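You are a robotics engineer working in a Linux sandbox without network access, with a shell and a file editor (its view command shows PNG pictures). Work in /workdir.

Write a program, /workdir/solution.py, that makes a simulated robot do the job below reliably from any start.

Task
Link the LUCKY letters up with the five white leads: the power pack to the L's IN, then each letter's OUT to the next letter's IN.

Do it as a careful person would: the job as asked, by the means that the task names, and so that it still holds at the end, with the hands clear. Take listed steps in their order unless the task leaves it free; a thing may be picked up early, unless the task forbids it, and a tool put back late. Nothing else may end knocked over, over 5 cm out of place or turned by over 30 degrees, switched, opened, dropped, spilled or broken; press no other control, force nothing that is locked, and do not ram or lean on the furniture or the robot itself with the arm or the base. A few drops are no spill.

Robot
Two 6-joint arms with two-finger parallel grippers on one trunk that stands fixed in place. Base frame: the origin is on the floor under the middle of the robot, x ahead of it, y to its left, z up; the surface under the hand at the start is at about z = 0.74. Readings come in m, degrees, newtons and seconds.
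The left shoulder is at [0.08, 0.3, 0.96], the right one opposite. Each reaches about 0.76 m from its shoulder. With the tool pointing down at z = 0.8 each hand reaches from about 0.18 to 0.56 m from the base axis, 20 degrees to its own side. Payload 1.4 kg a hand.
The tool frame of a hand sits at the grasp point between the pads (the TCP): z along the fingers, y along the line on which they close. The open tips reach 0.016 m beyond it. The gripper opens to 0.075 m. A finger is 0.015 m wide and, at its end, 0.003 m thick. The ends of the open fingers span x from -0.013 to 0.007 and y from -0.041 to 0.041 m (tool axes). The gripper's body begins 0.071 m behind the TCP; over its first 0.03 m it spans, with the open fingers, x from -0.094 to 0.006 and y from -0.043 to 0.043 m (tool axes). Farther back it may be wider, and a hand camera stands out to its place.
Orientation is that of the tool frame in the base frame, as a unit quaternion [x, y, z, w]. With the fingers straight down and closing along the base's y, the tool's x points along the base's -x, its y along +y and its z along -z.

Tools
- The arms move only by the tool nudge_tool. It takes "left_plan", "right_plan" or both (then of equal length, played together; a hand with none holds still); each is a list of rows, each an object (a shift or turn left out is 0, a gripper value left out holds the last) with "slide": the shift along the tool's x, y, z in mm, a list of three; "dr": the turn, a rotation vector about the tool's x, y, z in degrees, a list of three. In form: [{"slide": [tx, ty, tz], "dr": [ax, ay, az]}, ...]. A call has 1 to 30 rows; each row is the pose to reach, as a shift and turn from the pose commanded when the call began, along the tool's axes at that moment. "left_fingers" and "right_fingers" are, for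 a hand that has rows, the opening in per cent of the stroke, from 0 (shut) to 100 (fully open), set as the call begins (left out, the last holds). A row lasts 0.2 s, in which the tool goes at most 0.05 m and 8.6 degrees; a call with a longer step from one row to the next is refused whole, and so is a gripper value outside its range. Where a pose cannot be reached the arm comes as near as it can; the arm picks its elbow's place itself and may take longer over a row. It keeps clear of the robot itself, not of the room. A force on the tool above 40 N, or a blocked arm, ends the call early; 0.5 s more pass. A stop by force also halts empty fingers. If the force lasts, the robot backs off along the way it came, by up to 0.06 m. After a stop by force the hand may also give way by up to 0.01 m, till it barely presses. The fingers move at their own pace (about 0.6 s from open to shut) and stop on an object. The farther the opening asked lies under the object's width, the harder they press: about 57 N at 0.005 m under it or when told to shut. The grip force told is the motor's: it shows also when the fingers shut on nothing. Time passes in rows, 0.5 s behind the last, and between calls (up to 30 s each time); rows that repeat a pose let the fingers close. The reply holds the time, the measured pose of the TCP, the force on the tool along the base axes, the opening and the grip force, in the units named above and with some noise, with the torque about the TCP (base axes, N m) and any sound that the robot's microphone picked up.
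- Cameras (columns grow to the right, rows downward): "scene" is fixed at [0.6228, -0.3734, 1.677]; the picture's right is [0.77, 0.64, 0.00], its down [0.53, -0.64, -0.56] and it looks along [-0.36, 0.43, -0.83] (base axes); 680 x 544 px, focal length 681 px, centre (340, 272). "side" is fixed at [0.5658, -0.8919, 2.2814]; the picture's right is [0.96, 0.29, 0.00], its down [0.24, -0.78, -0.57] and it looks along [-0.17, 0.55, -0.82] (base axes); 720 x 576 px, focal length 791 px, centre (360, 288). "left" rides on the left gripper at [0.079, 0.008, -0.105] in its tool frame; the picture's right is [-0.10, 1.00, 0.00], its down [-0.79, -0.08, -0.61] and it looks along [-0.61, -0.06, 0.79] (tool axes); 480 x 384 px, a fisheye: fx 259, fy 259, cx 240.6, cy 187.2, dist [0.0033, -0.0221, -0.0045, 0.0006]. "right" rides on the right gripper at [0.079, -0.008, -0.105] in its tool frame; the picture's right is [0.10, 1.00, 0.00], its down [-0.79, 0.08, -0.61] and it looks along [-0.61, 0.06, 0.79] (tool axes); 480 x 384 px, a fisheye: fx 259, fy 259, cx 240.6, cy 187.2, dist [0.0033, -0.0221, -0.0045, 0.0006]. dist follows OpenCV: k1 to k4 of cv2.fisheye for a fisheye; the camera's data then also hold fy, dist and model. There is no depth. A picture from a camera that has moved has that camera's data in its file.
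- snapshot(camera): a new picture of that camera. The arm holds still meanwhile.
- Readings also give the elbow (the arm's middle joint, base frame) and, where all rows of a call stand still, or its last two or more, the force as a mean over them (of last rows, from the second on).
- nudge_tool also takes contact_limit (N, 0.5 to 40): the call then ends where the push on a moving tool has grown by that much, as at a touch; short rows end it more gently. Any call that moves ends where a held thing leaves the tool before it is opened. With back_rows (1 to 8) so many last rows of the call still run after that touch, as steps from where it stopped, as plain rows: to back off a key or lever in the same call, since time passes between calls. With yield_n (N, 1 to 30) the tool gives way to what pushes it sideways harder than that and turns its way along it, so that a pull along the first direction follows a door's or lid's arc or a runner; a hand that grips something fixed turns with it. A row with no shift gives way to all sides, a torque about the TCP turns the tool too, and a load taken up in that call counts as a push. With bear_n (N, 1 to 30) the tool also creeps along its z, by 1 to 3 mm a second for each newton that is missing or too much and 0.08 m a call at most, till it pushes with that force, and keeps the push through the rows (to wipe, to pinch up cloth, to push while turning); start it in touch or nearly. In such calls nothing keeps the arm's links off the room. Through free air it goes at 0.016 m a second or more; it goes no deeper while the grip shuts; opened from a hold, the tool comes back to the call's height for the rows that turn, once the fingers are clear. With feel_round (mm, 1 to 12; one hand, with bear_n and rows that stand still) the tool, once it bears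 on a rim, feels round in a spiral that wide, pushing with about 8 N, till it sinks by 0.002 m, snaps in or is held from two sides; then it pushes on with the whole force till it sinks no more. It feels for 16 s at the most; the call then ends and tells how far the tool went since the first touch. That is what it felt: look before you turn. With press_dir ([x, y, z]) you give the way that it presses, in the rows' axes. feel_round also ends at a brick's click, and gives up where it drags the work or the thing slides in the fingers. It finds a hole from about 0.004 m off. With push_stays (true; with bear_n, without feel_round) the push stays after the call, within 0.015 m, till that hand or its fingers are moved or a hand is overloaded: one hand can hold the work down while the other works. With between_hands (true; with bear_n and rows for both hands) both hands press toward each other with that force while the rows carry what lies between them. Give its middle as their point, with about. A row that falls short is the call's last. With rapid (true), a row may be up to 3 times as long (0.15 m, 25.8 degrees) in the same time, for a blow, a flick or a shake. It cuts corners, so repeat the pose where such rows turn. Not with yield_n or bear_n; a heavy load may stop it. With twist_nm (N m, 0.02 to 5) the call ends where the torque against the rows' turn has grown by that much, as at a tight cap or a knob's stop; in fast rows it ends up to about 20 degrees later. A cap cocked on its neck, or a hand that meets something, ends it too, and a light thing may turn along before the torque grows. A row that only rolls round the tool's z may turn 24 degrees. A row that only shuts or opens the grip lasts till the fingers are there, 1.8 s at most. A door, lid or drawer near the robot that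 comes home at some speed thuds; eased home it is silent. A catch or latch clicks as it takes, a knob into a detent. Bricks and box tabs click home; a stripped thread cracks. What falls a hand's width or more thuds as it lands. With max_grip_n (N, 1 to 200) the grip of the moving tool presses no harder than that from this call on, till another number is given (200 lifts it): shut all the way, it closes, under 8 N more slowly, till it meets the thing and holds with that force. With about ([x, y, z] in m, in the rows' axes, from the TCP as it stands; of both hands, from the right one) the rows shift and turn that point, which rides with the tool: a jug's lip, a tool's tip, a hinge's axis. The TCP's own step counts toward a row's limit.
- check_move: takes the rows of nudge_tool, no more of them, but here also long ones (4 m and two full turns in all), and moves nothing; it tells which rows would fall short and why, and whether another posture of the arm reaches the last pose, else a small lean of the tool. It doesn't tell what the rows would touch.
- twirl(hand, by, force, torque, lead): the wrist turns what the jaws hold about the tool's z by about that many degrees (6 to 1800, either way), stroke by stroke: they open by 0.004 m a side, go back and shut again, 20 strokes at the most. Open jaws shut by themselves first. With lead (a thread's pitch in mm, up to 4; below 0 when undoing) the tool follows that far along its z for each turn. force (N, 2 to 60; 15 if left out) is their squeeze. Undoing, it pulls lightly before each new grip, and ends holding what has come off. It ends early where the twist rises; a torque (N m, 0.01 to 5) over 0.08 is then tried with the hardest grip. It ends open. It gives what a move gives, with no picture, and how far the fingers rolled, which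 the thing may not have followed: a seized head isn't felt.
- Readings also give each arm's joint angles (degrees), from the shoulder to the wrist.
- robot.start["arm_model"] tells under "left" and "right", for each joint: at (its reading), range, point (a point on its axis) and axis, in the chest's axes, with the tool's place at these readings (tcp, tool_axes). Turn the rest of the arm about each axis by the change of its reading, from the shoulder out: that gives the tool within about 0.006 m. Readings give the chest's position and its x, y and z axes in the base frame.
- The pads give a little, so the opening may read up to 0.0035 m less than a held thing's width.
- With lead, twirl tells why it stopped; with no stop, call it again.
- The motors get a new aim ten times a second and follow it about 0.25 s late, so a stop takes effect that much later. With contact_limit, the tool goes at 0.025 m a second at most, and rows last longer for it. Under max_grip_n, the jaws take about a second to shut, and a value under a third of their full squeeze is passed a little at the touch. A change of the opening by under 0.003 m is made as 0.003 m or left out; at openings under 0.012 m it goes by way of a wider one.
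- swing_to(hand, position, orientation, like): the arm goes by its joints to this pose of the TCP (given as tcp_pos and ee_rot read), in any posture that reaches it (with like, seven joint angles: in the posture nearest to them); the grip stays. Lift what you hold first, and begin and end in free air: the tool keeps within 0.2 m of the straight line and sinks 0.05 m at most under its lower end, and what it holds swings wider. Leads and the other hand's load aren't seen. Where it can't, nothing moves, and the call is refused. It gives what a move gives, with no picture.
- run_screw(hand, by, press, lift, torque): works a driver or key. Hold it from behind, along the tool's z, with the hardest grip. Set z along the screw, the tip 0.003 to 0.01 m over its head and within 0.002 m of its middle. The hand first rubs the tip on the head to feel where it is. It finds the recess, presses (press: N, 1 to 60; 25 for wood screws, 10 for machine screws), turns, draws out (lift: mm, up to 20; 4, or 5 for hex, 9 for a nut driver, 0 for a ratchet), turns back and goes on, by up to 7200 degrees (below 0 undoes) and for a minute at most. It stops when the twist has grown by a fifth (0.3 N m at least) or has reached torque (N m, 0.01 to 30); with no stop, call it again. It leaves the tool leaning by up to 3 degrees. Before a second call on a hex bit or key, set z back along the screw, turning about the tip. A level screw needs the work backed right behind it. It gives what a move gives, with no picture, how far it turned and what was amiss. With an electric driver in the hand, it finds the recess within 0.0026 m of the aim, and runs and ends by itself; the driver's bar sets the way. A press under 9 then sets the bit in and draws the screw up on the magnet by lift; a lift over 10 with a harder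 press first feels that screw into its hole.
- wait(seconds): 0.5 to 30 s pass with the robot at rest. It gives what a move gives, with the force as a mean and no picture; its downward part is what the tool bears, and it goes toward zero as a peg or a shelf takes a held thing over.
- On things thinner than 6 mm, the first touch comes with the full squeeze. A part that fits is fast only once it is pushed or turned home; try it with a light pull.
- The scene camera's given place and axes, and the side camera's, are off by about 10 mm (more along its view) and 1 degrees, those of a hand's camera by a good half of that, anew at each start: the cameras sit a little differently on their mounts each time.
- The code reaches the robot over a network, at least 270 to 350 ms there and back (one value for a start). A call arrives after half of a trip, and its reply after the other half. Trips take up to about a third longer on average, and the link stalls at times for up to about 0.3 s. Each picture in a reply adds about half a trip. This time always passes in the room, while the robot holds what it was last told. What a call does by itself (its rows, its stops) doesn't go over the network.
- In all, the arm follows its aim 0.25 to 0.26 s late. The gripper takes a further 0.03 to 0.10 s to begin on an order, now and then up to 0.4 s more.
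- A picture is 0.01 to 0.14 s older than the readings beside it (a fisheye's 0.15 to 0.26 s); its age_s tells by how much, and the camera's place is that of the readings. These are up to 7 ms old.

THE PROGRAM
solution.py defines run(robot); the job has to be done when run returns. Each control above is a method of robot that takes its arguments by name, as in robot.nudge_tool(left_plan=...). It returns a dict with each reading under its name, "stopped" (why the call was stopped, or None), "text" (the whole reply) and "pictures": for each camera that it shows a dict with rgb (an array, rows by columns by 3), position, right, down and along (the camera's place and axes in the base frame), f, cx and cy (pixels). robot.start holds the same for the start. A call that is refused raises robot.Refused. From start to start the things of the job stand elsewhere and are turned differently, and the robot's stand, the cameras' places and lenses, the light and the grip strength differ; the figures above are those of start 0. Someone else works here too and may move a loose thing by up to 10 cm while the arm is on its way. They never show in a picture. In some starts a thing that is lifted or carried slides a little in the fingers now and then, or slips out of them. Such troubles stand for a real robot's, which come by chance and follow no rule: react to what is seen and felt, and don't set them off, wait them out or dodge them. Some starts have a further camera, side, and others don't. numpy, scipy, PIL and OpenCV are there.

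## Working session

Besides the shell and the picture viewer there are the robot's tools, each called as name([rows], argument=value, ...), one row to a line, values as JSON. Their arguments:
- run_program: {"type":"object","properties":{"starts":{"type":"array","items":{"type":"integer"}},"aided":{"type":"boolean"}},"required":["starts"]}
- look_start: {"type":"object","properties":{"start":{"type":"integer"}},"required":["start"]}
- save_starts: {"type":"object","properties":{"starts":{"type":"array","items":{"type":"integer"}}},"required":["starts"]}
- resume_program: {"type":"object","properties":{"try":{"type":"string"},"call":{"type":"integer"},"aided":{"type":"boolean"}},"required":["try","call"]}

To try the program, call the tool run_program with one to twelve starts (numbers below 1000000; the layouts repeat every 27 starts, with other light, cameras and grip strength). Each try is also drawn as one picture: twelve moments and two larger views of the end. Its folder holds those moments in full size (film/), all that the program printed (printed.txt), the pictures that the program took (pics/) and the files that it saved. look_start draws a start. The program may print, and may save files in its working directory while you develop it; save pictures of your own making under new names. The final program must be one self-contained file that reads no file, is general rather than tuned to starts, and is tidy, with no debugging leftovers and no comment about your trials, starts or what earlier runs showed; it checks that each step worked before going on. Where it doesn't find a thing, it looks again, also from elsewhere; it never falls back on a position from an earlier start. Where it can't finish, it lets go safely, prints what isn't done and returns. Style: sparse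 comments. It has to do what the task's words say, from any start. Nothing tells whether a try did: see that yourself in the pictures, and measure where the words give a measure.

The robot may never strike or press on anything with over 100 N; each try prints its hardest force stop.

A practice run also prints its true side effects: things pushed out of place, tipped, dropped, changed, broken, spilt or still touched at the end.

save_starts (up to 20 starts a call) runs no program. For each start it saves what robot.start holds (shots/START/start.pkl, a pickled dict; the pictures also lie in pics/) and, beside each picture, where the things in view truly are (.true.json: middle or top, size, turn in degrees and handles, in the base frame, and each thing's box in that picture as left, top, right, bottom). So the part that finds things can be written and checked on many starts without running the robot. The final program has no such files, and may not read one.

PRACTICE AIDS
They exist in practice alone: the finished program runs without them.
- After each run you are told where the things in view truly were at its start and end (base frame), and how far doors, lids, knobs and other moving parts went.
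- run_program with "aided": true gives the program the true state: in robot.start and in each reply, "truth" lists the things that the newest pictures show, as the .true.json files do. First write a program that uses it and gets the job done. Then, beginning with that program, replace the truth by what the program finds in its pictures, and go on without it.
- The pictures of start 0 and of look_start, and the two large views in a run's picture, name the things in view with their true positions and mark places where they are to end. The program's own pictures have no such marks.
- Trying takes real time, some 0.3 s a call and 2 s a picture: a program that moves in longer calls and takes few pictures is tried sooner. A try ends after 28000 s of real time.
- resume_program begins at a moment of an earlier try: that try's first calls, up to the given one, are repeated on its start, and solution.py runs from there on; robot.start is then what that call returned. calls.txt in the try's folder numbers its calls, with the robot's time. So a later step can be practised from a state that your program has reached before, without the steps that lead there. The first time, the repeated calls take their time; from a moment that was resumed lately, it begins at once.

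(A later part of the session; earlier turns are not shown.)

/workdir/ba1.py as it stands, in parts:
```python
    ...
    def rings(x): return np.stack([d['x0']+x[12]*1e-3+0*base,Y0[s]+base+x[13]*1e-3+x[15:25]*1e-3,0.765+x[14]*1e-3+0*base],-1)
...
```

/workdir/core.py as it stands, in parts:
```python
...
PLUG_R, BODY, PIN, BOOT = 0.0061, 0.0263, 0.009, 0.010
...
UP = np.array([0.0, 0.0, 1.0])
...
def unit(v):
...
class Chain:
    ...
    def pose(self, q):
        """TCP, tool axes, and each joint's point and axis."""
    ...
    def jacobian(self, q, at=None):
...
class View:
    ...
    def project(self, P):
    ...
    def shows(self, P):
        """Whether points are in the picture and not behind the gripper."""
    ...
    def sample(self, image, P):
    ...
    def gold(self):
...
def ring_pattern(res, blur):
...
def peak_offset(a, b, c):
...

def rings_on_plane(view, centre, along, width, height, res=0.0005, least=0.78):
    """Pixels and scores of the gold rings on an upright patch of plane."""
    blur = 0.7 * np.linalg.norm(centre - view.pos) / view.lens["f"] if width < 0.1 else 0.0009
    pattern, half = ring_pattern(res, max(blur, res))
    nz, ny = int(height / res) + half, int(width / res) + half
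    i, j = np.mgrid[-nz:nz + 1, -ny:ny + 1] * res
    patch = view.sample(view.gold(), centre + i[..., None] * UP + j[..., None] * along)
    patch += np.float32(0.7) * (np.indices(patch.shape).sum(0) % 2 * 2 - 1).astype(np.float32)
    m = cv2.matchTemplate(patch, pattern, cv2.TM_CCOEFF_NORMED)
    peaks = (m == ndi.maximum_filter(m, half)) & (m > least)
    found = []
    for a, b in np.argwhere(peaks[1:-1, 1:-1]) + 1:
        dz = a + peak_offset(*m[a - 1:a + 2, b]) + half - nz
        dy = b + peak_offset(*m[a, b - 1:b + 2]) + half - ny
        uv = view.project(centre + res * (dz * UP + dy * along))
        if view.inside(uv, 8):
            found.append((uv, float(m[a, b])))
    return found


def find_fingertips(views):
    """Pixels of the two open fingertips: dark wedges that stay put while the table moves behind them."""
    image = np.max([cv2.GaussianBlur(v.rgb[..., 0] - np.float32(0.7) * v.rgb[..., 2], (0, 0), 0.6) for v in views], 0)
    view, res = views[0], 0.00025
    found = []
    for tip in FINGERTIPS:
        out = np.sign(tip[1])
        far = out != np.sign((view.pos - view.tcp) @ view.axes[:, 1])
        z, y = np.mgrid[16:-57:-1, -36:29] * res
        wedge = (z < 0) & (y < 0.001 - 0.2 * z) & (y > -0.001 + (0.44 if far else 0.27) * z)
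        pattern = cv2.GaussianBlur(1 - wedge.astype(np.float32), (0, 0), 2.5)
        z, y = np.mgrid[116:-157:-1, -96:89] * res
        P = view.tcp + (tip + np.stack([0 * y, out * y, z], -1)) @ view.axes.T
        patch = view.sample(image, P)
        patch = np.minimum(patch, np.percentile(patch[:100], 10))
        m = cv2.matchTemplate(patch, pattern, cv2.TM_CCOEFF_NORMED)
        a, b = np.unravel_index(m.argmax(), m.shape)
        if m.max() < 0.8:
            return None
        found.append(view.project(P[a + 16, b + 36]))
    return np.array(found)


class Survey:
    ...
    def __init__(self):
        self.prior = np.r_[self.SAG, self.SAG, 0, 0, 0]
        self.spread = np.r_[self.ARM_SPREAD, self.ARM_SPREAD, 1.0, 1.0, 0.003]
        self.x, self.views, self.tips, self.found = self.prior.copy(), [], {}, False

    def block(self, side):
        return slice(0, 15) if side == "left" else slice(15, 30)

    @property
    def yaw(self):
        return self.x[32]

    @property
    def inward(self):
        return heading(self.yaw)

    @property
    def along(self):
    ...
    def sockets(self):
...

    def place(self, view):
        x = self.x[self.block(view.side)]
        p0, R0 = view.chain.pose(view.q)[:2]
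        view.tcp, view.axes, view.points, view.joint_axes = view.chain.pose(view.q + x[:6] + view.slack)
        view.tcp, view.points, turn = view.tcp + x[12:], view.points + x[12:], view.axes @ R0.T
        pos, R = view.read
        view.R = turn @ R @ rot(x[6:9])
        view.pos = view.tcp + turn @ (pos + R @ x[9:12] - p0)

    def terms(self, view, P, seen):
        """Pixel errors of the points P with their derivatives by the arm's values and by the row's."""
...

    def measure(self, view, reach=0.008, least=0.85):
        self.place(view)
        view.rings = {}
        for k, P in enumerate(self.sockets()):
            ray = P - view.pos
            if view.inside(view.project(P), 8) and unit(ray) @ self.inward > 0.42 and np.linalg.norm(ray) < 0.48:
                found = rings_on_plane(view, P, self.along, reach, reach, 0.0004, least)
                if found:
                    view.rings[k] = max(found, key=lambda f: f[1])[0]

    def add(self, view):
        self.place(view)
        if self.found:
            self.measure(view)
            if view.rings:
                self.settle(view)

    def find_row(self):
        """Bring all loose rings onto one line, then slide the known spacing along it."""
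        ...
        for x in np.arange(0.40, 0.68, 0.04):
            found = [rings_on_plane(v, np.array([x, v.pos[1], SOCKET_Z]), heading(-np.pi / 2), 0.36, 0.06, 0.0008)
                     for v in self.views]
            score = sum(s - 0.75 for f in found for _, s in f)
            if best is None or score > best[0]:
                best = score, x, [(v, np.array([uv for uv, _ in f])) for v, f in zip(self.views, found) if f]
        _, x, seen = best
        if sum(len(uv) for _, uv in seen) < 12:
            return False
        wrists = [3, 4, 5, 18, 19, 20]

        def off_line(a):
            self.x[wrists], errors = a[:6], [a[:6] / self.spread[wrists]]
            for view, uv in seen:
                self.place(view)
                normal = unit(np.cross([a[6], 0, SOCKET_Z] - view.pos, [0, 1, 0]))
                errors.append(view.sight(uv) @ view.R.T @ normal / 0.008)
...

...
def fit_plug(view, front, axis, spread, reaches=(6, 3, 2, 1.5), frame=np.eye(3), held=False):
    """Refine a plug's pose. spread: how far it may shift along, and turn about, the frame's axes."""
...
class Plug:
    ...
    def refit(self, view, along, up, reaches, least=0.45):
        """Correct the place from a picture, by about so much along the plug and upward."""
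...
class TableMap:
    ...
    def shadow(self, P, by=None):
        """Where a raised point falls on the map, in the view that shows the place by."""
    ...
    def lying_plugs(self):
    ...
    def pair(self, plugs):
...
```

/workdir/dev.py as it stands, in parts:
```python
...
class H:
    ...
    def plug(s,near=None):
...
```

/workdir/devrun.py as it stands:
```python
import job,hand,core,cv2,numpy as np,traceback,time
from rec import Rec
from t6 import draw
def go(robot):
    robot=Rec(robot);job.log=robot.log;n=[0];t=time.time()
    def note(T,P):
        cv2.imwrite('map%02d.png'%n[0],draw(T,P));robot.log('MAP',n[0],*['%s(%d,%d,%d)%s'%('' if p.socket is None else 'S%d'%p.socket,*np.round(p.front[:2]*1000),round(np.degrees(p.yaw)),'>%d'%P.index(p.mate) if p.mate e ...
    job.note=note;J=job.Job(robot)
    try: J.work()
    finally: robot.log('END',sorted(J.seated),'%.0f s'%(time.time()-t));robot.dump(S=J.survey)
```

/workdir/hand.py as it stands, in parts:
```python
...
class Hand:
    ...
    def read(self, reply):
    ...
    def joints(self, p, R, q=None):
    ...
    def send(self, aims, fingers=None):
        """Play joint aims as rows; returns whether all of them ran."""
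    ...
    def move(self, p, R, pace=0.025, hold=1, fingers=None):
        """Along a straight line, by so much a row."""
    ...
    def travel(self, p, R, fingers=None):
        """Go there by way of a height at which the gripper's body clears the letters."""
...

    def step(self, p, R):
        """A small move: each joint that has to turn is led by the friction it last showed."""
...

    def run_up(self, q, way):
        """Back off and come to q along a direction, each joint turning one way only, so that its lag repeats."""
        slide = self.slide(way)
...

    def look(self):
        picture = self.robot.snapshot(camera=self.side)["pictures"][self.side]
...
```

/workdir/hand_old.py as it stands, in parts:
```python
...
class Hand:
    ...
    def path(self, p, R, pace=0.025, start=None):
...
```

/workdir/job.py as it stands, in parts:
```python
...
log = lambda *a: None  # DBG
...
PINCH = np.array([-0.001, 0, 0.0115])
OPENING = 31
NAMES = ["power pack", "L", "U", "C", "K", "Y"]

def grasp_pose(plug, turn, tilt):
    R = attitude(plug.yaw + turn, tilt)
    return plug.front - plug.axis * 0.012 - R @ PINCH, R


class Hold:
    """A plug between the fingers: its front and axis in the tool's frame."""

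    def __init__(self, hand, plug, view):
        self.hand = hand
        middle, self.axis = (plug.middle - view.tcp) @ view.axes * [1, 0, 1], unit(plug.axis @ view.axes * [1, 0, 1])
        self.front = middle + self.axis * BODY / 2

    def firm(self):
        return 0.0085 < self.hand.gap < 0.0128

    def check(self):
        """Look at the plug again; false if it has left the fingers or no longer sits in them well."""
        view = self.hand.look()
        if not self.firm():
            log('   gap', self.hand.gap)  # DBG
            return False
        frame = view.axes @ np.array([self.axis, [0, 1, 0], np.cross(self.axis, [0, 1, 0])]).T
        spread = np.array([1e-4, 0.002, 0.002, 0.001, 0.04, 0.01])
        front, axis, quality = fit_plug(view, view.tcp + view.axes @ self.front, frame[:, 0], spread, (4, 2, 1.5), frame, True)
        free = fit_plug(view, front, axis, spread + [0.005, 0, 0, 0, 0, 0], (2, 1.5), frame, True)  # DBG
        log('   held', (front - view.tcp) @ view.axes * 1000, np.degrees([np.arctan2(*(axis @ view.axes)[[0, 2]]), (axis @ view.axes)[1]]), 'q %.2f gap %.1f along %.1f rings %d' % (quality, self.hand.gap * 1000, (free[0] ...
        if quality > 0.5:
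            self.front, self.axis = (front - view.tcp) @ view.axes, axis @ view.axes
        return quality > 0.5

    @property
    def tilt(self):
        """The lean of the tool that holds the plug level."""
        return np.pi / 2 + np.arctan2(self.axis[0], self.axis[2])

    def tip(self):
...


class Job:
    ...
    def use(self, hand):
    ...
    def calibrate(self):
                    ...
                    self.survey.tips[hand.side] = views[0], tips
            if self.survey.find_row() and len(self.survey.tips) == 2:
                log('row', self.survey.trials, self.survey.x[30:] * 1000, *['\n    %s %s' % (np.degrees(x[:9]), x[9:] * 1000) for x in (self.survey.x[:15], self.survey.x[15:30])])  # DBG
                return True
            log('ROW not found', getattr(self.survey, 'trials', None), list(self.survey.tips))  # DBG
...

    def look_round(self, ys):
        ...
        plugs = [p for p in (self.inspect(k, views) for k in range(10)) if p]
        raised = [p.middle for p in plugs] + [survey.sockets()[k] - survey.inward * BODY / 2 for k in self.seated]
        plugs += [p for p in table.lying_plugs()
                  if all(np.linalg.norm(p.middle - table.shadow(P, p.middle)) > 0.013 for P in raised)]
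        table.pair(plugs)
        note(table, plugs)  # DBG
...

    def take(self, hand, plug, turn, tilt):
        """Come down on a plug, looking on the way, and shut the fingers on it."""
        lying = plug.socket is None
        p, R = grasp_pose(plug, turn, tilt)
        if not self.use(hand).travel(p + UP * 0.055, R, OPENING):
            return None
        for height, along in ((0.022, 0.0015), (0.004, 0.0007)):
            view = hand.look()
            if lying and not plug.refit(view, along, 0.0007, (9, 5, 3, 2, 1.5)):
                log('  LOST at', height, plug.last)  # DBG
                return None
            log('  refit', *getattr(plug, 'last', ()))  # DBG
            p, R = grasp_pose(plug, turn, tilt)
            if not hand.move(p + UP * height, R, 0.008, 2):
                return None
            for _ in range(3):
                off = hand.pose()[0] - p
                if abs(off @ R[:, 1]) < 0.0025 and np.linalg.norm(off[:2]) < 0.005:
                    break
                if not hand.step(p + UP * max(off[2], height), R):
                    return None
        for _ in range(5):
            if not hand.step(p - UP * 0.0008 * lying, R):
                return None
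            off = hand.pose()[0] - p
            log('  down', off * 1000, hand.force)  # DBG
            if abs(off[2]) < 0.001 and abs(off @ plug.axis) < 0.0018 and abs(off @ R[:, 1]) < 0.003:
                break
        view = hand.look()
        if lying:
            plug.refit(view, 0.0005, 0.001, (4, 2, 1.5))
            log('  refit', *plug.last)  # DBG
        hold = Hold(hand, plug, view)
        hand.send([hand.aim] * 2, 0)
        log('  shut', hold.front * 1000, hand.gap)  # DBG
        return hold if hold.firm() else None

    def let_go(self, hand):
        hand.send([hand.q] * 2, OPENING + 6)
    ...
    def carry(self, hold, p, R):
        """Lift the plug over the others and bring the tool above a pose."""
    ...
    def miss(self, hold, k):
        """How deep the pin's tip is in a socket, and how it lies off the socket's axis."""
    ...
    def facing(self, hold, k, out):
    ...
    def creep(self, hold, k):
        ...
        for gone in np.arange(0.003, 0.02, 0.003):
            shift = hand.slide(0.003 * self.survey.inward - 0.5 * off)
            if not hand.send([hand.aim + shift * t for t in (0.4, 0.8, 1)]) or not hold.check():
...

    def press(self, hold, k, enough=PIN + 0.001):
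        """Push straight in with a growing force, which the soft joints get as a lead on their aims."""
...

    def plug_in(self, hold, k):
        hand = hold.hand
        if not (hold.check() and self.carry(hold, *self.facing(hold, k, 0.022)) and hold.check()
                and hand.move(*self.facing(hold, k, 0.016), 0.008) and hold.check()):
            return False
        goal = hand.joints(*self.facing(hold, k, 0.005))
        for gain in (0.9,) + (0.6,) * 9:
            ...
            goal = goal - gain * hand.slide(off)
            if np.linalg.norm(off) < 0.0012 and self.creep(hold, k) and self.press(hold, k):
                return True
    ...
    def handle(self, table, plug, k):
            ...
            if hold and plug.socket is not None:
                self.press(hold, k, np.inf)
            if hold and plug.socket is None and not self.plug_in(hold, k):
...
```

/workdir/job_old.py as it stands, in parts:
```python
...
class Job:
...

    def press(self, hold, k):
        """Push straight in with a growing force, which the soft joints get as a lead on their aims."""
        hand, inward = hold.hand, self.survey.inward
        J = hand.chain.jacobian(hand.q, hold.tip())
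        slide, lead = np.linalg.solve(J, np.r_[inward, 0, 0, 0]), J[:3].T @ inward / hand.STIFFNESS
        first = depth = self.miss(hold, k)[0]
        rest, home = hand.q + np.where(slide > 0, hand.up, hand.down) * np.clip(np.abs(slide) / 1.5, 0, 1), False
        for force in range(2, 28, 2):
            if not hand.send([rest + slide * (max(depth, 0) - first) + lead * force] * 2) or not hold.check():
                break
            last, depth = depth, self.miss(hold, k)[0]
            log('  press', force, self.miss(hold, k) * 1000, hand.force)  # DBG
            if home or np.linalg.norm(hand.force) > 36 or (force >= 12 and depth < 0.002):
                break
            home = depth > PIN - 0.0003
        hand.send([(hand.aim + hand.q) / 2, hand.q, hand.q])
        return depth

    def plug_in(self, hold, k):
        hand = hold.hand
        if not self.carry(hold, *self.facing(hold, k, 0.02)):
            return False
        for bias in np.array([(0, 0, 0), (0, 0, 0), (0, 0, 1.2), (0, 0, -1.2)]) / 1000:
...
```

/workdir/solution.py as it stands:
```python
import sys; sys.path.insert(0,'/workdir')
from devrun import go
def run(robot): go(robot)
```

View /workdir/runs/013_start0/film.png

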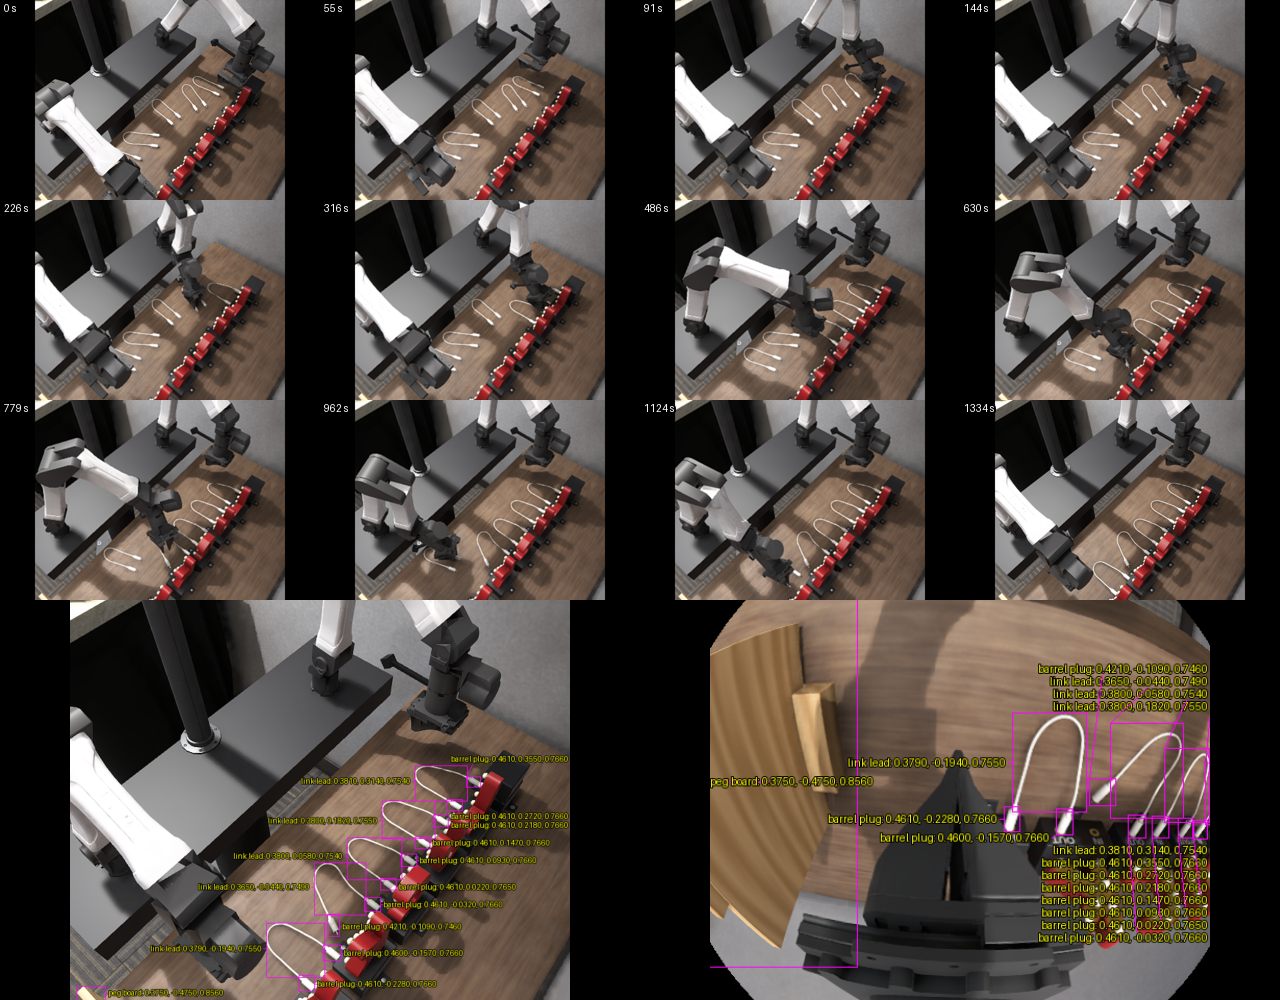

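```bash
cd /workdir && awk -F'[][]' '$2>=655' runs/013_start0/out.txt | grep -v "held" | cut -c1-200 | head -190
```

```text
[655]   down [ 0.28  0.71 -0.35] [-2.8 -4.3  2.3]
[656]   refit [-0.37  0.25 -0.26] 0.9817312
[657]   shut [-7.76 -0.   19.91] 0.0111
[661] FAILED 7
[670] MAP 21 (339,-206,19)>1 (323,-160,19)>0 (423,-111,-26) (467,45,10)
[670] direct 8 [ 323.46 -159.91  746.1 ] yaw 19 right turn 10 strain 1.47
[673]   refit [ 0.66 -0.29  1.14] 1.0
[675]   refit [-0.13  0.41  0.41] 1.0
[680] STOP stopped in row 1 (right hand): the force on the tool passed its limit at 60 N (the readings are from after the
[687] MAP 22 (324,-160,19)>1 (339,-206,18)>0 (423,-111,-26) (469,45,10)
[687] direct 8 [ 323.51 -159.86  746.11] yaw 19 right turn 10 strain 1.46
[690]   refit [ 0.58 -0.35  1.06] 1.0
[692]   refit [-0.13  0.13  0.29] 0.96875
[697] STOP stopped in row 1 (right hand): the force on the tool passed its limit at 48 N (the readings are from after the
[704] MAP 23 (323,-160,18)>1 (339,-206,19)>0 (423,-111,-26)
[704] direct 8 [ 323.49 -159.96  746.11] yaw 18 right turn 10 strain 1.47
[707]   refit [ 1.01 -0.22  0.99] 1.0
[709]   refit [-0.08  0.26  0.28] 0.96272963
[714] STOP stopped in row 1 (right hand): the force on the tool passed its limit at 48 N (the readings are from after the
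[721] MAP 24 (339,-206,19)>1 (324,-160,20)>0 (423,-111,-27) (465,45,13)
[721] direct 8 [ 323.54 -159.74  746.11] yaw 20 right turn 10 strain 1.46
[724]   refit [ 0.78 -0.33  1.04] 0.96875
[727]   refit [-0.32  0.13  0.3 ] 0.87626255
[731]   down [4.69 4.42 0.81] [0.2 0.3 4.2]
[732]   down [0.93 1.08 0.31] [ 1.5 -0.3  3. ]
[733]   refit [-0.02  0.17  0.36] 0.7011974
[734]   shut [-6.8  -0.   18.78] 0.0111
[738] FAILED 8
[747] MAP 25 (422,-165,-17)>1 (369,-237,-36)>0 (423,-111,-26)
[747] direct 9 [ 369.45 -237.16  746.12] yaw -36 right turn 0 strain 0.60
[750]   refit [-0.17  0.1   0.89] 1.0
[752]   refit [-0.4  -0.27  0.21] 0.8697053
[756]   down [ 0.95 -0.72  0.39] [-2.5  2.   4.7]
[757]   refit [-0.1  -1.48 -0.14] 0.81875277
[758]   shut [-8.45 -0.   19.73] 0.0113
[762] FAILED 9
[771] MAP 26 (424,-162,6)>1 (425,-224,0)>0 (423,-111,-26)
[771] direct 9 [ 424.53 -224.4   746.11] yaw 0 right turn 0 strain 0.62
[774]   refit [-0.22 -0.14  0.2 ] 1.0
[776]   refit [-0.28  0.15 -0.1 ] 0.98500574
[778]   down [2.45 1.63 1.55] [-3.6  0.9  4.2]
[779]   down [1.23 1.63 0.29] [0.4 1.8 4. ]
[780]   refit [-0.02 -0.02 -0.21] 1.0
[781]   shut [-8.7 -0.  19.4] 0.0107
[785] FAILED 9
[794] MAP 27 (424,-162,7)>1 (423,-229,-1)>0 (423,-111,-25)
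[794] direct 9 [ 422.69 -228.87  746.11] yaw -1 right turn 0 strain 0.63
[797]   refit [-0.32 -0.22  0.13] 1.0
[799]   refit [-0.24  0.16  0.09] 1.0
[801]   down [ 0.35 -0.56  0.25] [-3.8 -0.2  4.4]
[802]   refit [-0.11 -0.03 -0.23] 0.96875
[803]   shut [-10.13   0.    19.97] 0.0107
[807] FAILED 9
[816] MAP 28 (424,-162,7)>1 (422,-227,0)>0 (423,-111,-27)
[816] direct 9 [ 421.96 -226.97  746.1 ] yaw 0 right turn 0 strain 0.63
[819]   refit [-0.19 -0.1   0.06] 0.96875
[821]   refit [-0.17  0.1  -0.02] 1.0
[823]   down [5.04 1.47 2.54] [-2.9  0.8  3.8]
[824]   down [1.52 0.66 0.14] [-0.1  1.1  3. ]
[825]   refit [ 0.06 -0.   -0.27] 0.96875
[826]   shut [-8.31  0.   19.17] 0.0113
[832]   run up
[834]   tip [-3.9   1.03 -0.91] [-5.4 -0.5  2.5]
[834]   run up
[836]   tip [-4.41 -0.87 -0.65] [-3.8 -0.6  2.4]
[836]   tip [-4.41 -0.87 -0.65] [-3.8 -0.6  2.4]
[838]   tip [-1.75 -0.2  -0.62] [-6.5 -0.4  3.3]
[840]   tip [ 1.18  0.68 -0.18] [-6.3  0.   2.4]
[842]   tip [ 2.87  0.7  -0.18] [-8.1 -0.8  5. ]
[844]   tip [ 3.83  0.8  -0.23] [-9.4 -1.3  6. ]
[844]   tip [ 3.83  0.8  -0.23] [-9.4 -1.3  6. ]
[844]   press 2
[846]   tip [ 4.81  0.95 -0.13] [-10.5  -1.6   5.6]
[846]   press 5
[848]   tip [ 5.38  0.86 -0.05] [-10.1  -1.4   3. ]
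[848]   press 9
[850]   tip [6.89 1.04 0.04] [-16.4  -2.9   5.3]
[850]   press 13
[852]   tip [11.29  1.06  0.07] [-15.2  -1.6   2.3]
[852]   press 17
[854]   tip [12.03  1.13  0.15] [-27.3  -3.2   5.6]
[862]   socket 9 out -0.5 q 1.00 [0.01 0.31] dy 0.03
[862] MAP 29 S9(465,-224,0)>1 (426,-157,16)>0 (423,-111,-27)
[862] direct 8 [ 426.32 -157.2   746.1 ] yaw 16 right turn 0 strain 0.57
[865]   refit [-0.05 -0.09 -0.06] 0.96875
[867]   refit [0.29 0.04 0.18] 1.0
[869]   down [ 0.36 -0.09  0.2 ] [-3.7 -1.8  4.6]
[870]   refit [ 0.07 -0.11 -0.18] 0.9375
[871]   shut [-11.46   0.    20.4 ] 0.0111
[877]   run up
[879]   tip [-3.9  -0.83 -2.1 ] [-5.5 -0.7  3.1]
[879]   run up
[881]   tip [-4.91  0.09  0.23] [-5.6 -1.4  2.7]
[881]   tip [-4.91  0.09  0.23] [-5.6 -1.4  2.7]
[883]   tip [-1.01 -0.37  0.14] [-5.7 -0.6  2.7]
[885]   tip [ 1.92  0.19 -0.18] [-5.5 -2.   2.8]
[887]   tip [ 4.61 -0.42 -1.24] [-5.4 -1.7  2.2]
[889]   tip [ 6.18 -0.05 -1.1 ] [-5.1 -1.5  2.8]
[889]   tip [ 6.18 -0.05 -1.1 ] [-5.1 -1.5  2.8]
[889]   press 2
[891]   tip [ 6.92 -0.01 -1.13] [-5.7 -1.6  3.4]
[891]   press 5
[893]   tip [ 8.25  0.02 -1.18] [-9.9 -2.   3.8]
[893]   press 9
[895]   tip [ 9.49  0.1  -1.19] [-13.   -2.3   1.1]
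[895]   press 13
[897]   tip [10.68 -0.07 -1.  ] [-16.9  -1.7   2.2]
[905]   socket 8 out 4.6 q 1.00 [ 0.08 -0.13] dy -0.04
[905]   socket 9 out -0.5 q 1.00 [0.21 0.01] dy 0.03
[905] MAP 30 S8(460,-153,0) S9(465,-224,0)>2 (463,-149,0)>1 (423,-111,-26) (470,45,10)
[905] direct 8 [ 460.17 -153.28  764.87] yaw 0 right turn 0 strain 0.53
[908]   refit
[910]   refit
[912]   down [-0.77 -0.7   0.69] [-0.9  1.1  3.1]
[914]   shut [-9.46  0.   21.16] 0.0111
[914]   tip [ 4.01  0.78 -0.26] [-1.7  2.4  4.7]
[914]   press 2
[916]   tip [ 4.67  0.68 -0.42] [-10.9  -3.3   5.4]
[916]   press 5
[918]   tip [ 4.75  0.89 -0.67] [-14.6  -2.2   6.2]
[918]   press 9
[920]   tip [ 4.95  0.98 -0.54] [-16.1  -2.4   4.6]
[920]   press 13
[922]   tip [ 5.5   0.91 -0.18] [-19.5  -3.    4.9]
[922]   press 17
[924]   tip [ 5.73  0.79 -0.21] [-21.5  -2.6   3.2]
[924]   press 20
[926]   tip [ 6.37  0.69 -0.13] [-24.3  -3.6   2.8]
[926]   press 23
[928]   tip [ 7.72  1.13 -0.17] [-24.5  -3.3   2. ]
[928]   press 25
[930]   tip [ 9.45  0.7  -0.  ] [-27.7  -3.8  -0.3]
[938]   socket 8 out 0.5 q 1.00 [0.18 0.21] dy -0.04
[938]   socket 9 out -0.4 q 1.00 [0.07 0.3 ] dy 0.03
[938] MAP 31 S8(464,-153,0) S9(465,-224,0)>2 (463,-150,0)>1 (423,-111,-26)
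[938] LINK 4 [(8, None), (9, None)]
[939] END [0, 1, 2, 3, 4, 5, 6, 8, 9] 1213 s
```

```bash
cd /workdir && cp core.py core_v3.py && cp job.py job_v3.py && cp hand.py hand_v3.py && python3 - <<'EOF'
import re
s=open('core.py').read()
s=s.replace('.rings','.marks')
s=s.replace('''        self.x, self.views, self.tips, self.found = self.prior.copy(), [], {}, False
''','''        self.x, self.views, self.tips, self.labels, self.found = self.prior.copy(), [], {}, {}, False
''')
s=s.replace('''    def place(self, view):
''','''    def marks(self):
        """The ten rings, then the lettering over each."""
        return np.vstack([self.sockets(), self.sockets() + 0.016 * UP + 0.00035 * self.inward])

    def label_patch(self, P, margin=0):
        i, j = np.mgrid[-18 - margin:19 + margin, -45 - margin:46 + margin] * 0.0004
        return P + i[..., None] * UP + j[..., None] * self.along

    def place(self, view):
''')
s=s.replace('r, G, J = self.terms(view, self.sockets()[list(view.marks)]','r, G, J = self.terms(view, self.marks()[list(view.marks)]')
old=s[s.index('    def measure(self'):s.index('    def add(self, view)')]
new='''    def measure(self, view):
        self.place(view)
        view.marks = {}
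        for k, P in enumerate(self.marks()):
            ray = P - view.pos
            if not view.inside(view.project(P), 8) or unit(ray) @ self.inward < 0.42 or np.linalg.norm(ray) > 0.48:
                continue
            found = []
            if k < 10:
                found = rings_on_plane(view, P, self.along, 0.008, 0.008, 0.0004, 0.85)
            elif k in self.labels and np.linalg.norm(ray) < 0.36 and view.shows(self.label_patch(P)[::6, ::6]).all():
                patch = view.sample(view.white, self.label_patch(P, 20))
                found = [(view.project(P + 0.0004 * (dz * UP + dy * self.along)), score)
                         for dz, dy, score in matches(patch, self.labels[k], 0.8)]
            if found:
                view.marks[k] = max(found, key=lambda f: f[1])[0]

    def learn_labels(self):
        """The lettering stays in sight when plugs hide the rings."""
        for k, P in enumerate(self.marks()[10:]):
            views = [v for v in self.views if k in v.marks and v.shows(self.label_patch(P)[::6, ::6]).all()]
            if views:
                view = max(views, key=lambda v: unit(P - v.pos) @ self.inward / np.linalg.norm(P - v.pos))
                self.labels[10 + k] = view.sample(view.white, self.label_patch(P))

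'''
s=s.replace(old,new)
old=s[s.index('def rings_on_plane'):s.index('def find_fingertips')]
new='''def matches(patch, pattern, least):
    """Offsets from the patch's middle, and scores, of the places where it looks like the pattern."""
    patch = patch + np.float32(0.7) * (np.indices(patch.shape).sum(0) % 2 * 2 - 1).astype(np.float32)
    m = cv2.matchTemplate(patch, pattern, cv2.TM_CCOEFF_NORMED)
    peaks = (m == ndi.maximum_filter(m, len(pattern) // 2)) & (m > least)
    return [(a + peak_offset(*m[a - 1:a + 2, b]) - m.shape[0] // 2, b + peak_offset(*m[a, b - 1:b + 2]) - m.shape[1] // 2,
             float(m[a, b])) for a, b in np.argwhere(peaks[1:-1, 1:-1]) + 1]


def rings_on_plane(view, centre, along, width, height, res, least=0.78):
    """Pixels and scores of the gold rings on an upright patch of plane."""
    blur = 0.7 * np.linalg.norm(centre - view.pos) / view.lens["f"] if width < 0.1 else 0.0009
    pattern, half = ring_pattern(res, max(blur, res))
    nz, ny = int(height / res) + half, int(width / res) + half
    i, j = np.mgrid[-nz:nz + 1, -ny:ny + 1] * res
    patch = view.sample(view.gold(), centre + i[..., None] * UP + j[..., None] * along)
    found = [(view.project(centre + res * (dz * UP + dy * along)), score) for dz, dy, score in matches(patch, pattern, least)]
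    return [f for f in found if view.inside(f[0], 8)]


'''
s=s.replace(old,new)
s=s.replace('''        self.found = len({k for v in self.views for k in v.marks}) == 10 and matched > 0.85 * len(ys)
        return self.found
''','''        self.found = len({k for v in self.views for k in v.marks}) == 10 and matched > 0.85 * len(ys)
        return self.found
''')
open('core.py','w').write(s)

s=open('hand.py').read()
old=s[s.index('    def step(self'):s.index('    def run_up')]
s=s.replace(old,'')
s=s.replace('''    def look(self):''','''    def go_on(self, shift):
        """Carry on from a run-up by a short shift."""
        turn, n = self.slide(shift), max(3, int(np.linalg.norm(shift) / 0.002))
        return self.send([self.aim + turn * (1 - (1 - t / n) ** 1.3) for t in range(1, n + 1)])

    def look(self):''')
open('hand.py','w').write(s)

s=open('job.py').read()
s=s.replace('plug.axis * 0.012 - R @ PINCH','plug.axis * 0.013 - R @ PINCH').replace('.rings','.marks')
old=s[s.index('class Hold:'):s.index('    @property\n    def tilt')]
new='''class Hold:
    """A plug between the fingers: its front and axis in the tool's frame."""

    def __init__(self, hand, plug):
        self.hand, self.doubts = hand, 0
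        p, R = hand.pose()
        middle, self.axis = (plug.middle - p) @ R * [1, 0, 1], unit(plug.axis @ R * [1, 0, 1])
        self.front = middle + self.axis * BODY / 2

    def firm(self):
        return 0.0085 < self.hand.gap < 0.0128

    def check(self):
        """Look at the plug again; false if it has left the fingers or can't be made out any more."""
        view = self.hand.look()
        if not self.firm():
            log('   gap', self.hand.gap)  # DBG
            return False
        frame = view.axes @ np.array([self.axis, [0, 1, 0], np.cross(self.axis, [0, 1, 0])]).T
        spread = np.array([1e-4, 0.002, 0.002, 0.001, 0.04, 0.01])
        for wider, reaches in ((1, (4, 2, 1.5)), (2.5, (9, 5, 3, 2, 1.5))):
            front, axis, quality = fit_plug(view, view.tcp + view.axes @ self.front, frame[:, 0], spread * wider, reaches, frame, True)
            log('   held', (front - view.tcp) @ view.axes * 1000, np.degrees([np.arctan2(*(axis @ view.axes)[[0, 2]]), (axis @ view.axes)[1]]), 'q %.2f gap %.1f marks %d' % (quality, self.hand.gap * 1000, len(view.marks)))  # DBG
            if quality > 0.55:
                self.front, self.axis, self.doubts = (front - view.tcp) @ view.axes, axis @ view.axes, 0
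                return True
        self.doubts += 1
        return self.doubts < 4

'''
s=s.replace(old,new)
s=s.replace('''            if self.survey.find_row() and len(self.survey.tips) == 2:
''','''            if self.survey.find_row() and len(self.survey.tips) == 2:
                self.survey.learn_labels()
''')
old=s[s.index('        raised = [p.middle'):s.index('        table.pair(plugs)')]
new='''        fronts = [p.front for p in plugs] + [survey.sockets()[k] for k in self.seated]
        raised = [front - survey.inward * back for front in fronts for back in (0.005, 0.013, 0.021, 0.029)]
        plugs += [p for p in table.lying_plugs()
                  if all(np.linalg.norm(p.middle - table.shadow(P, p.middle)) > 0.009 for P in raised)]
'''
s=s.replace(old,new)
old=s[s.index('    def take(self'):s.index('    def let_go')]
new='''    def take(self, hand, plug, turn, tilt):
        """Line up over a plug, come straight down and shut the fingers on it."""
        lying, goal = plug.socket is None, None
        p, R = grasp_pose(plug, turn, tilt)
        if not self.use(hand).travel(p + UP * 0.055, R, OPENING):
            return None
        for gain in (1, 0.9, 0.7, 0.6, 0.6, 0.6, 0):
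            view = hand.look()
            if lying and not plug.refit(view, 0.0015 if goal is None else 0.0006, 0.0007, (9, 5, 3, 2, 1.5)):
                log('  LOST', gain, plug.last)  # DBG
                return None
            p, R = grasp_pose(plug, turn, tilt)
            off = hand.pose()[0] - p
            log('  over', off * 1000, 'refit', *getattr(plug, 'last', ()), len(view.marks))  # DBG
            if goal is None:
                goal = hand.joints(p + UP * HOVER, R)
            elif not gain or (abs(off @ plug.axis) < 0.0015 and abs(off @ R[:, 1]) < 0.002):
                break
            else:
                goal = goal - gain * hand.slide(off - UP * HOVER)
            if not hand.run_up(goal, -UP):
                return None
        for _ in range(3):
            if not hand.go_on(-UP * (min(off[2], 0.02) + 0.0015 * lying)):
                return None
            off = hand.pose()[0] - p
            log('  down', off * 1000, hand.force)  # DBG
            if off[2] < 0.0012:
                break
        hand.send([hand.q] * 2, 0)
        hold = Hold(hand, plug)
        log('  shut', (hand.pose()[0] - p) * 1000, hold.front * 1000, hand.gap)  # DBG
        return hold if hold.firm() else None

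'''
s=s.replace(old,new)
s=s.replace('OPENING = 31\n','OPENING, HOVER = 31, 0.015\n')
old=s[s.index('            shift = hand.slide(0.003'):s.index('                return False\n            depth, off = self.miss(hold, k)\n            if np.linalg.norm(off) > 0.0016')]
s=s.replace(old,'''            if not hand.go_on(0.003 * self.survey.inward - 0.5 * off) or not hold.check():
''')
old=s[s.index('    def press(self'):s.index('    def plug_in')]
new='''    def press(self, hold, k):
        """Push straight in with a growing force, which the soft joints get as a lead on their aims."""
        hand, inward = hold.hand, self.survey.inward
        slide, lead = hand.slide(inward), hand.chain.jacobian(hand.q, hold.tip())[:3].T @ inward / hand.STIFFNESS
        first = depth = self.miss(hold, k)[0]
        rest, inside = hand.q + np.clip(slide / 1.5, -1, 1) * hand.FRICTION, False
        for force in (2, 6, 11, 16, 20, 23, 25) + (26.5,) * 4:
            log('  press', force)  # DBG
            if not hand.send([rest + slide * (depth - first) + lead * force] * 2) or not hold.firm():
                break
            if not inside and not hold.check():
                break
            last, (depth, off) = depth, self.miss(hold, k)
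            if not inside and np.linalg.norm(off) > 0.002:
                break
            inside = force > 5
            if np.linalg.norm(hand.force) > 33 or (force > 26 and depth < last + 0.0005):
                break
        hand.send([(hand.aim + hand.q) / 2, hand.q, hand.q])
        return inside and hold.firm()

'''
s=s.replace(old,new)
old=s[s.index('        if not (hold.check() and self.carry'):s.index('        goal = hand.joints(*self.facing(hold, k, 0.005))')]
s=s.replace(old,'''        if not (hold.check() and self.carry(hold, *self.facing(hold, k, 0.022))
                and hand.move(*self.facing(hold, k, 0.016), 0.008) and hold.check()):
            return False
''')
s=s.replace('self.press(hold, k, np.inf)','self.press(hold, k)')
open('job.py','w').write(s)
EOF
cat > build.py <<'EOF'
"""python3 build.py dev|final"""
import sys,re
if sys.argv[1]=='dev':
    open('solution.py','w').write("import sys; sys.path.insert(0,'/workdir')\nfrom devrun import go\ndef run(robot): go(robot)\n")
else:
    out=[]
    for f in('core.py','hand.py','job.py'):
        t=''.join(l for l in open(f) if '# DBG' not in l and not re.match(r'from (core|hand) import|from itertools',l))
        out.append(t.strip('\n'))
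    t='\n\n\n'.join(out)+'\n'
    t='"""Plugs the five leads into the LUCKY letters, guided by the cameras on the hands."""\nfrom itertools import product\n\n'+t
    open('solution.py','w').write(t)
EOF
python3 -c "import job" && grep -n "rings\b" core.py job.py hand.py | head
```

```text
core.py:160:    """Pixels and scores of the gold rings on an upright patch of plane."""
core.py:194:    """Joint offsets, camera mounts and the row of sockets, fitted to all rings seen so far."""
core.py:224:        """The ten rings, then the lettering over each."""
core.py:303:        """The lettering stays in sight when plugs hide the rings."""
core.py:318:        """Bring all loose rings onto one line, then slide the known spacing along it."""
```

run_program(starts=[0,1,2,5])

```text
start 0: the program ran to its end; ended at 725 s after 465 calls; force stops 0; side effects: none; picture: runs/014_start0/film.png
truly, at the start (base frame, m): link lead middle [0.304, 0.309, 0.743]; barrel plug middle [0.384, 0.342, 0.746], turned -83.0 degrees; barrel plug middle [0.389, 0.294, 0.746], turned -83.0 degrees; link lead middle [0.292, 0.221, 0.743]; barrel plug middle [0.377, 0.212, 0.746], turned -112.0 degrees; barrel plug middle [0.36, 0.168, 0.746], turned -112.0 degrees; link lead middle [0.24, 0.073, 0.743]; barrel plug middle [0.325, 0.088, 0.746], turned -96.0 degrees; barrel plug middle [0.32, 0.04, 0.746], turned -96.0 degrees; link lead middle [0.254, -0.11, 0.743]; barrel plug middle [0.312, -0.046, 0.746], turned -58.0 degrees; barrel plug middle [0.337, -0.086, 0.746], turned -58.0 degrees; link lead middle [0.249, -0.217, 0.743]; barrel plug middle [0.32, -0.169, 0.746], turned -72.0 degrees; barrel plug middle [0.335, -0.214, 0.746], turned -72.0 degrees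; peg board middle [0.375, -0.475, 0.856], turned 0.0 degrees
truly, at the end (base frame, m): link lead middle [0.38, 0.314, 0.752]; barrel plug middle [0.461, 0.355, 0.765], turned -90.0 degrees; barrel plug middle [0.461, 0.272, 0.765], turned -90.0 degrees; link lead middle [0.38, 0.183, 0.754]; barrel plug middle [0.461, 0.218, 0.766], turned -90.0 degrees; barrel plug middle [0.461, 0.147, 0.766], turned -90.0 degrees; link lead middle [0.38, 0.058, 0.753]; barrel plug middle [0.461, 0.093, 0.766], turned -90.0 degrees; barrel plug middle [0.461, 0.022, 0.765], turned -91.0 degrees; link lead middle [0.38, -0.067, 0.754]; barrel plug middle [0.461, -0.032, 0.766], turned -90.0 degrees; barrel plug middle [0.461, -0.103, 0.766], turned -90.0 degrees; link lead middle [0.38, -0.192, 0.754]; barrel plug middle [0.461, -0.157, 0.766], turned -90.0 degrees; barrel plug middle [0.461, -0.228, 0.766], turned -90.0 degrees; peg board middle [0.375, -0.475, 0.856], turned 0.0 degrees

start 1: the program ran to its end; ended at 704 s after 450 calls; force stops 0; side effects: none; picture: runs/014_start1/film.png
truly, at the start (base frame, m): link lead middle [0.296, 0.201, 0.743]; barrel plug middle [0.377, 0.232, 0.746], turned -85.0 degrees; barrel plug middle [0.381, 0.184, 0.746], turned -85.0 degrees; link lead middle [0.303, 0.085, 0.743]; barrel plug middle [0.389, 0.086, 0.746], turned -106.0 degrees; barrel plug middle [0.376, 0.039, 0.746], turned -106.0 degrees; link lead middle [0.37, -0.057, 0.743]; barrel plug middle [0.449, -0.023, 0.746], turned -83.0 degrees; barrel plug middle [0.455, -0.07, 0.746], turned -83.0 degrees; link lead middle [0.372, -0.147, 0.743]; barrel plug middle [0.449, -0.108, 0.746], turned -79.0 degrees; barrel plug middle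 [0.458, -0.155, 0.746], turned -79.0 degrees; link lead middle [0.303, -0.293, 0.743]; barrel plug middle [0.372, -0.241, 0.746], turned -69.0 degrees; barrel plug middle [0.389, -0.286, 0.746], turned -69.0 degrees; peg board middle [0.425, -0.575, 0.856], turned 0.0 degrees
truly, at the end (base frame, m): link lead middle [0.43, 0.213, 0.755]; barrel plug middle [0.511, 0.255, 0.766], turned -90.0 degrees; barrel plug middle [0.511, 0.172, 0.766], turned -90.0 degrees; link lead middle [0.43, 0.082, 0.754]; barrel plug middle [0.511, 0.118, 0.766], turned -90.0 degrees; barrel plug middle [0.511, 0.047, 0.766], turned -90.0 degrees; link lead middle [0.43, -0.043, 0.755]; barrel plug middle [0.511, -0.007, 0.766], turned -89.0 degrees; barrel plug middle [0.511, -0.078, 0.766], turned -90.0 degrees; link lead middle [0.43, -0.168, 0.754]; barrel plug middle [0.511, -0.132, 0.766], turned -90.0 degrees; barrel plug middle [0.511, -0.203, 0.766], turned -90.0 degrees; link lead middle [0.43, -0.293, 0.754]; barrel plug middle [0.511, -0.257, 0.765], turned -90.0 degrees; barrel plug middle [0.511, -0.328, 0.766], turned -90.0 degrees; peg board middle [0.425, -0.575, 0.856], turned 0.0 degrees

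start 2: the program ran to its end; ended at 731 s after 473 calls; force stops 0; side effects: none; picture: runs/014_start2/film.png
truly, at the start (base frame, m): link lead middle [0.243, 0.212, 0.743]; barrel plug middle [0.329, 0.212, 0.746], turned -106.0 degrees; barrel plug middle [0.316, 0.166, 0.746], turned -106.0 degrees; link lead middle [0.28, 0.025, 0.743]; barrel plug middle [0.343, 0.084, 0.746], turned -62.0 degrees; barrel plug middle [0.365, 0.041, 0.746], turned -62.0 degrees; link lead middle [0.283, -0.06, 0.743]; barrel plug middle [0.368, -0.051, 0.746], turned -100.0 degrees; barrel plug middle [0.36, -0.098, 0.746], turned -100.0 degrees; link lead middle [0.262, -0.202, 0.743]; barrel plug middle [0.345, -0.179, 0.746], turned -91.0 degrees; barrel plug middle [0.345, -0.227, 0.746], turned -91.0 degrees; link lead middle [0.292, -0.347, 0.743]; barrel plug middle [0.364, -0.3, 0.746], turned -73.0 degrees; barrel plug middle [0.378, -0.346, 0.746], turned -73.0 degrees; peg board middle [0.375, -0.625, 0.856], turned 0.0 degrees
truly, at the end (base frame, m): link lead middle [0.381, 0.164, 0.755]; barrel plug middle [0.461, 0.205, 0.766], turned -90.0 degrees; barrel plug middle [0.461, 0.122, 0.766], turned -90.0 degrees; link lead middle [0.38, 0.032, 0.754]; barrel plug middle [0.461, 0.068, 0.766], turned -90.0 degrees; barrel plug middle [0.461, -0.003, 0.766], turned -90.0 degrees; link lead middle [0.38, -0.093, 0.754]; barrel plug middle [0.461, -0.057, 0.766], turned -90.0 degrees; barrel plug middle [0.461, -0.128, 0.766], turned -90.0 degrees; link lead middle [0.38, -0.217, 0.754]; barrel plug middle [0.461, -0.182, 0.766], turned -90.0 degrees; barrel plug middle [0.461, -0.253, 0.766], turned -90.0 degrees; link lead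 middle [0.38, -0.342, 0.754]; barrel plug middle [0.461, -0.307, 0.766], turned -90.0 degrees; barrel plug middle [0.461, -0.378, 0.766], turned -90.0 degrees; peg board middle [0.375, -0.625, 0.856], turned 0.0 degrees

start 5: the program ran to its end; ended at 714 s after 454 calls; force stops 0; side effects: none; picture: runs/014_start5/film.png
truly, at the start (base frame, m): link lead middle [0.309, 0.211, 0.743]; barrel plug middle [0.395, 0.223, 0.746], turned -98.0 degrees; barrel plug middle [0.388, 0.176, 0.746], turned -98.0 degrees; link lead middle [0.321, 0.112, 0.743]; barrel plug middle [0.407, 0.111, 0.746], turned -107.0 degrees; barrel plug middle [0.393, 0.065, 0.746], turned -107.0 degrees; link lead middle [0.363, 0.009, 0.743]; barrel plug middle [0.443, -0.024, 0.746], turned -128.0 degrees; barrel plug middle [0.413, -0.062, 0.746], turned -128.0 degrees; link lead middle [0.364, -0.185, 0.743]; barrel plug middle [0.439, -0.142, 0.746], turned -76.0 degrees; barrel plug middle [0.45, -0.188, 0.746], turned -76.0 degrees; link lead middle [0.364, -0.335, 0.743]; barrel plug middle [0.426, -0.275, 0.746], turned -62.0 degrees; barrel plug middle [0.448, -0.317, 0.746], turned -62.0 degrees; peg board middle [0.425, -0.575, 0.856], turned 0.0 degrees
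truly, at the end (base frame, m): link lead middle [0.431, 0.213, 0.754]; barrel plug middle [0.511, 0.255, 0.766], turned -90.0 degrees; barrel plug middle [0.511, 0.172, 0.766], turned -90.0 degrees; link lead middle [0.43, 0.082, 0.754]; barrel plug middle [0.511, 0.118, 0.766], turned -90.0 degrees; barrel plug middle [0.511, 0.047, 0.766], turned -90.0 degrees; link lead middle [0.43, -0.043, 0.754]; barrel plug middle [0.511, -0.007, 0.766], turned -90.0 degrees; barrel plug middle [0.511, -0.078, 0.766], turned -90.0 degrees; link lead middle [0.43, -0.168, 0.754]; barrel plug middle [0.511, -0.132, 0.766], turned -90.0 degrees; barrel plug middle [0.511, -0.203, 0.766], turned -90.0 degrees; link lead middle [0.43, -0.292, 0.754]; barrel plug middle [0.511, -0.257, 0.766], turned -90.0 degrees; barrel plug middle [0.511, -0.328, 0.766], turned -90.0 degrees; peg board middle [0.425, -0.575, 0.856], turned 0.0 degrees
```

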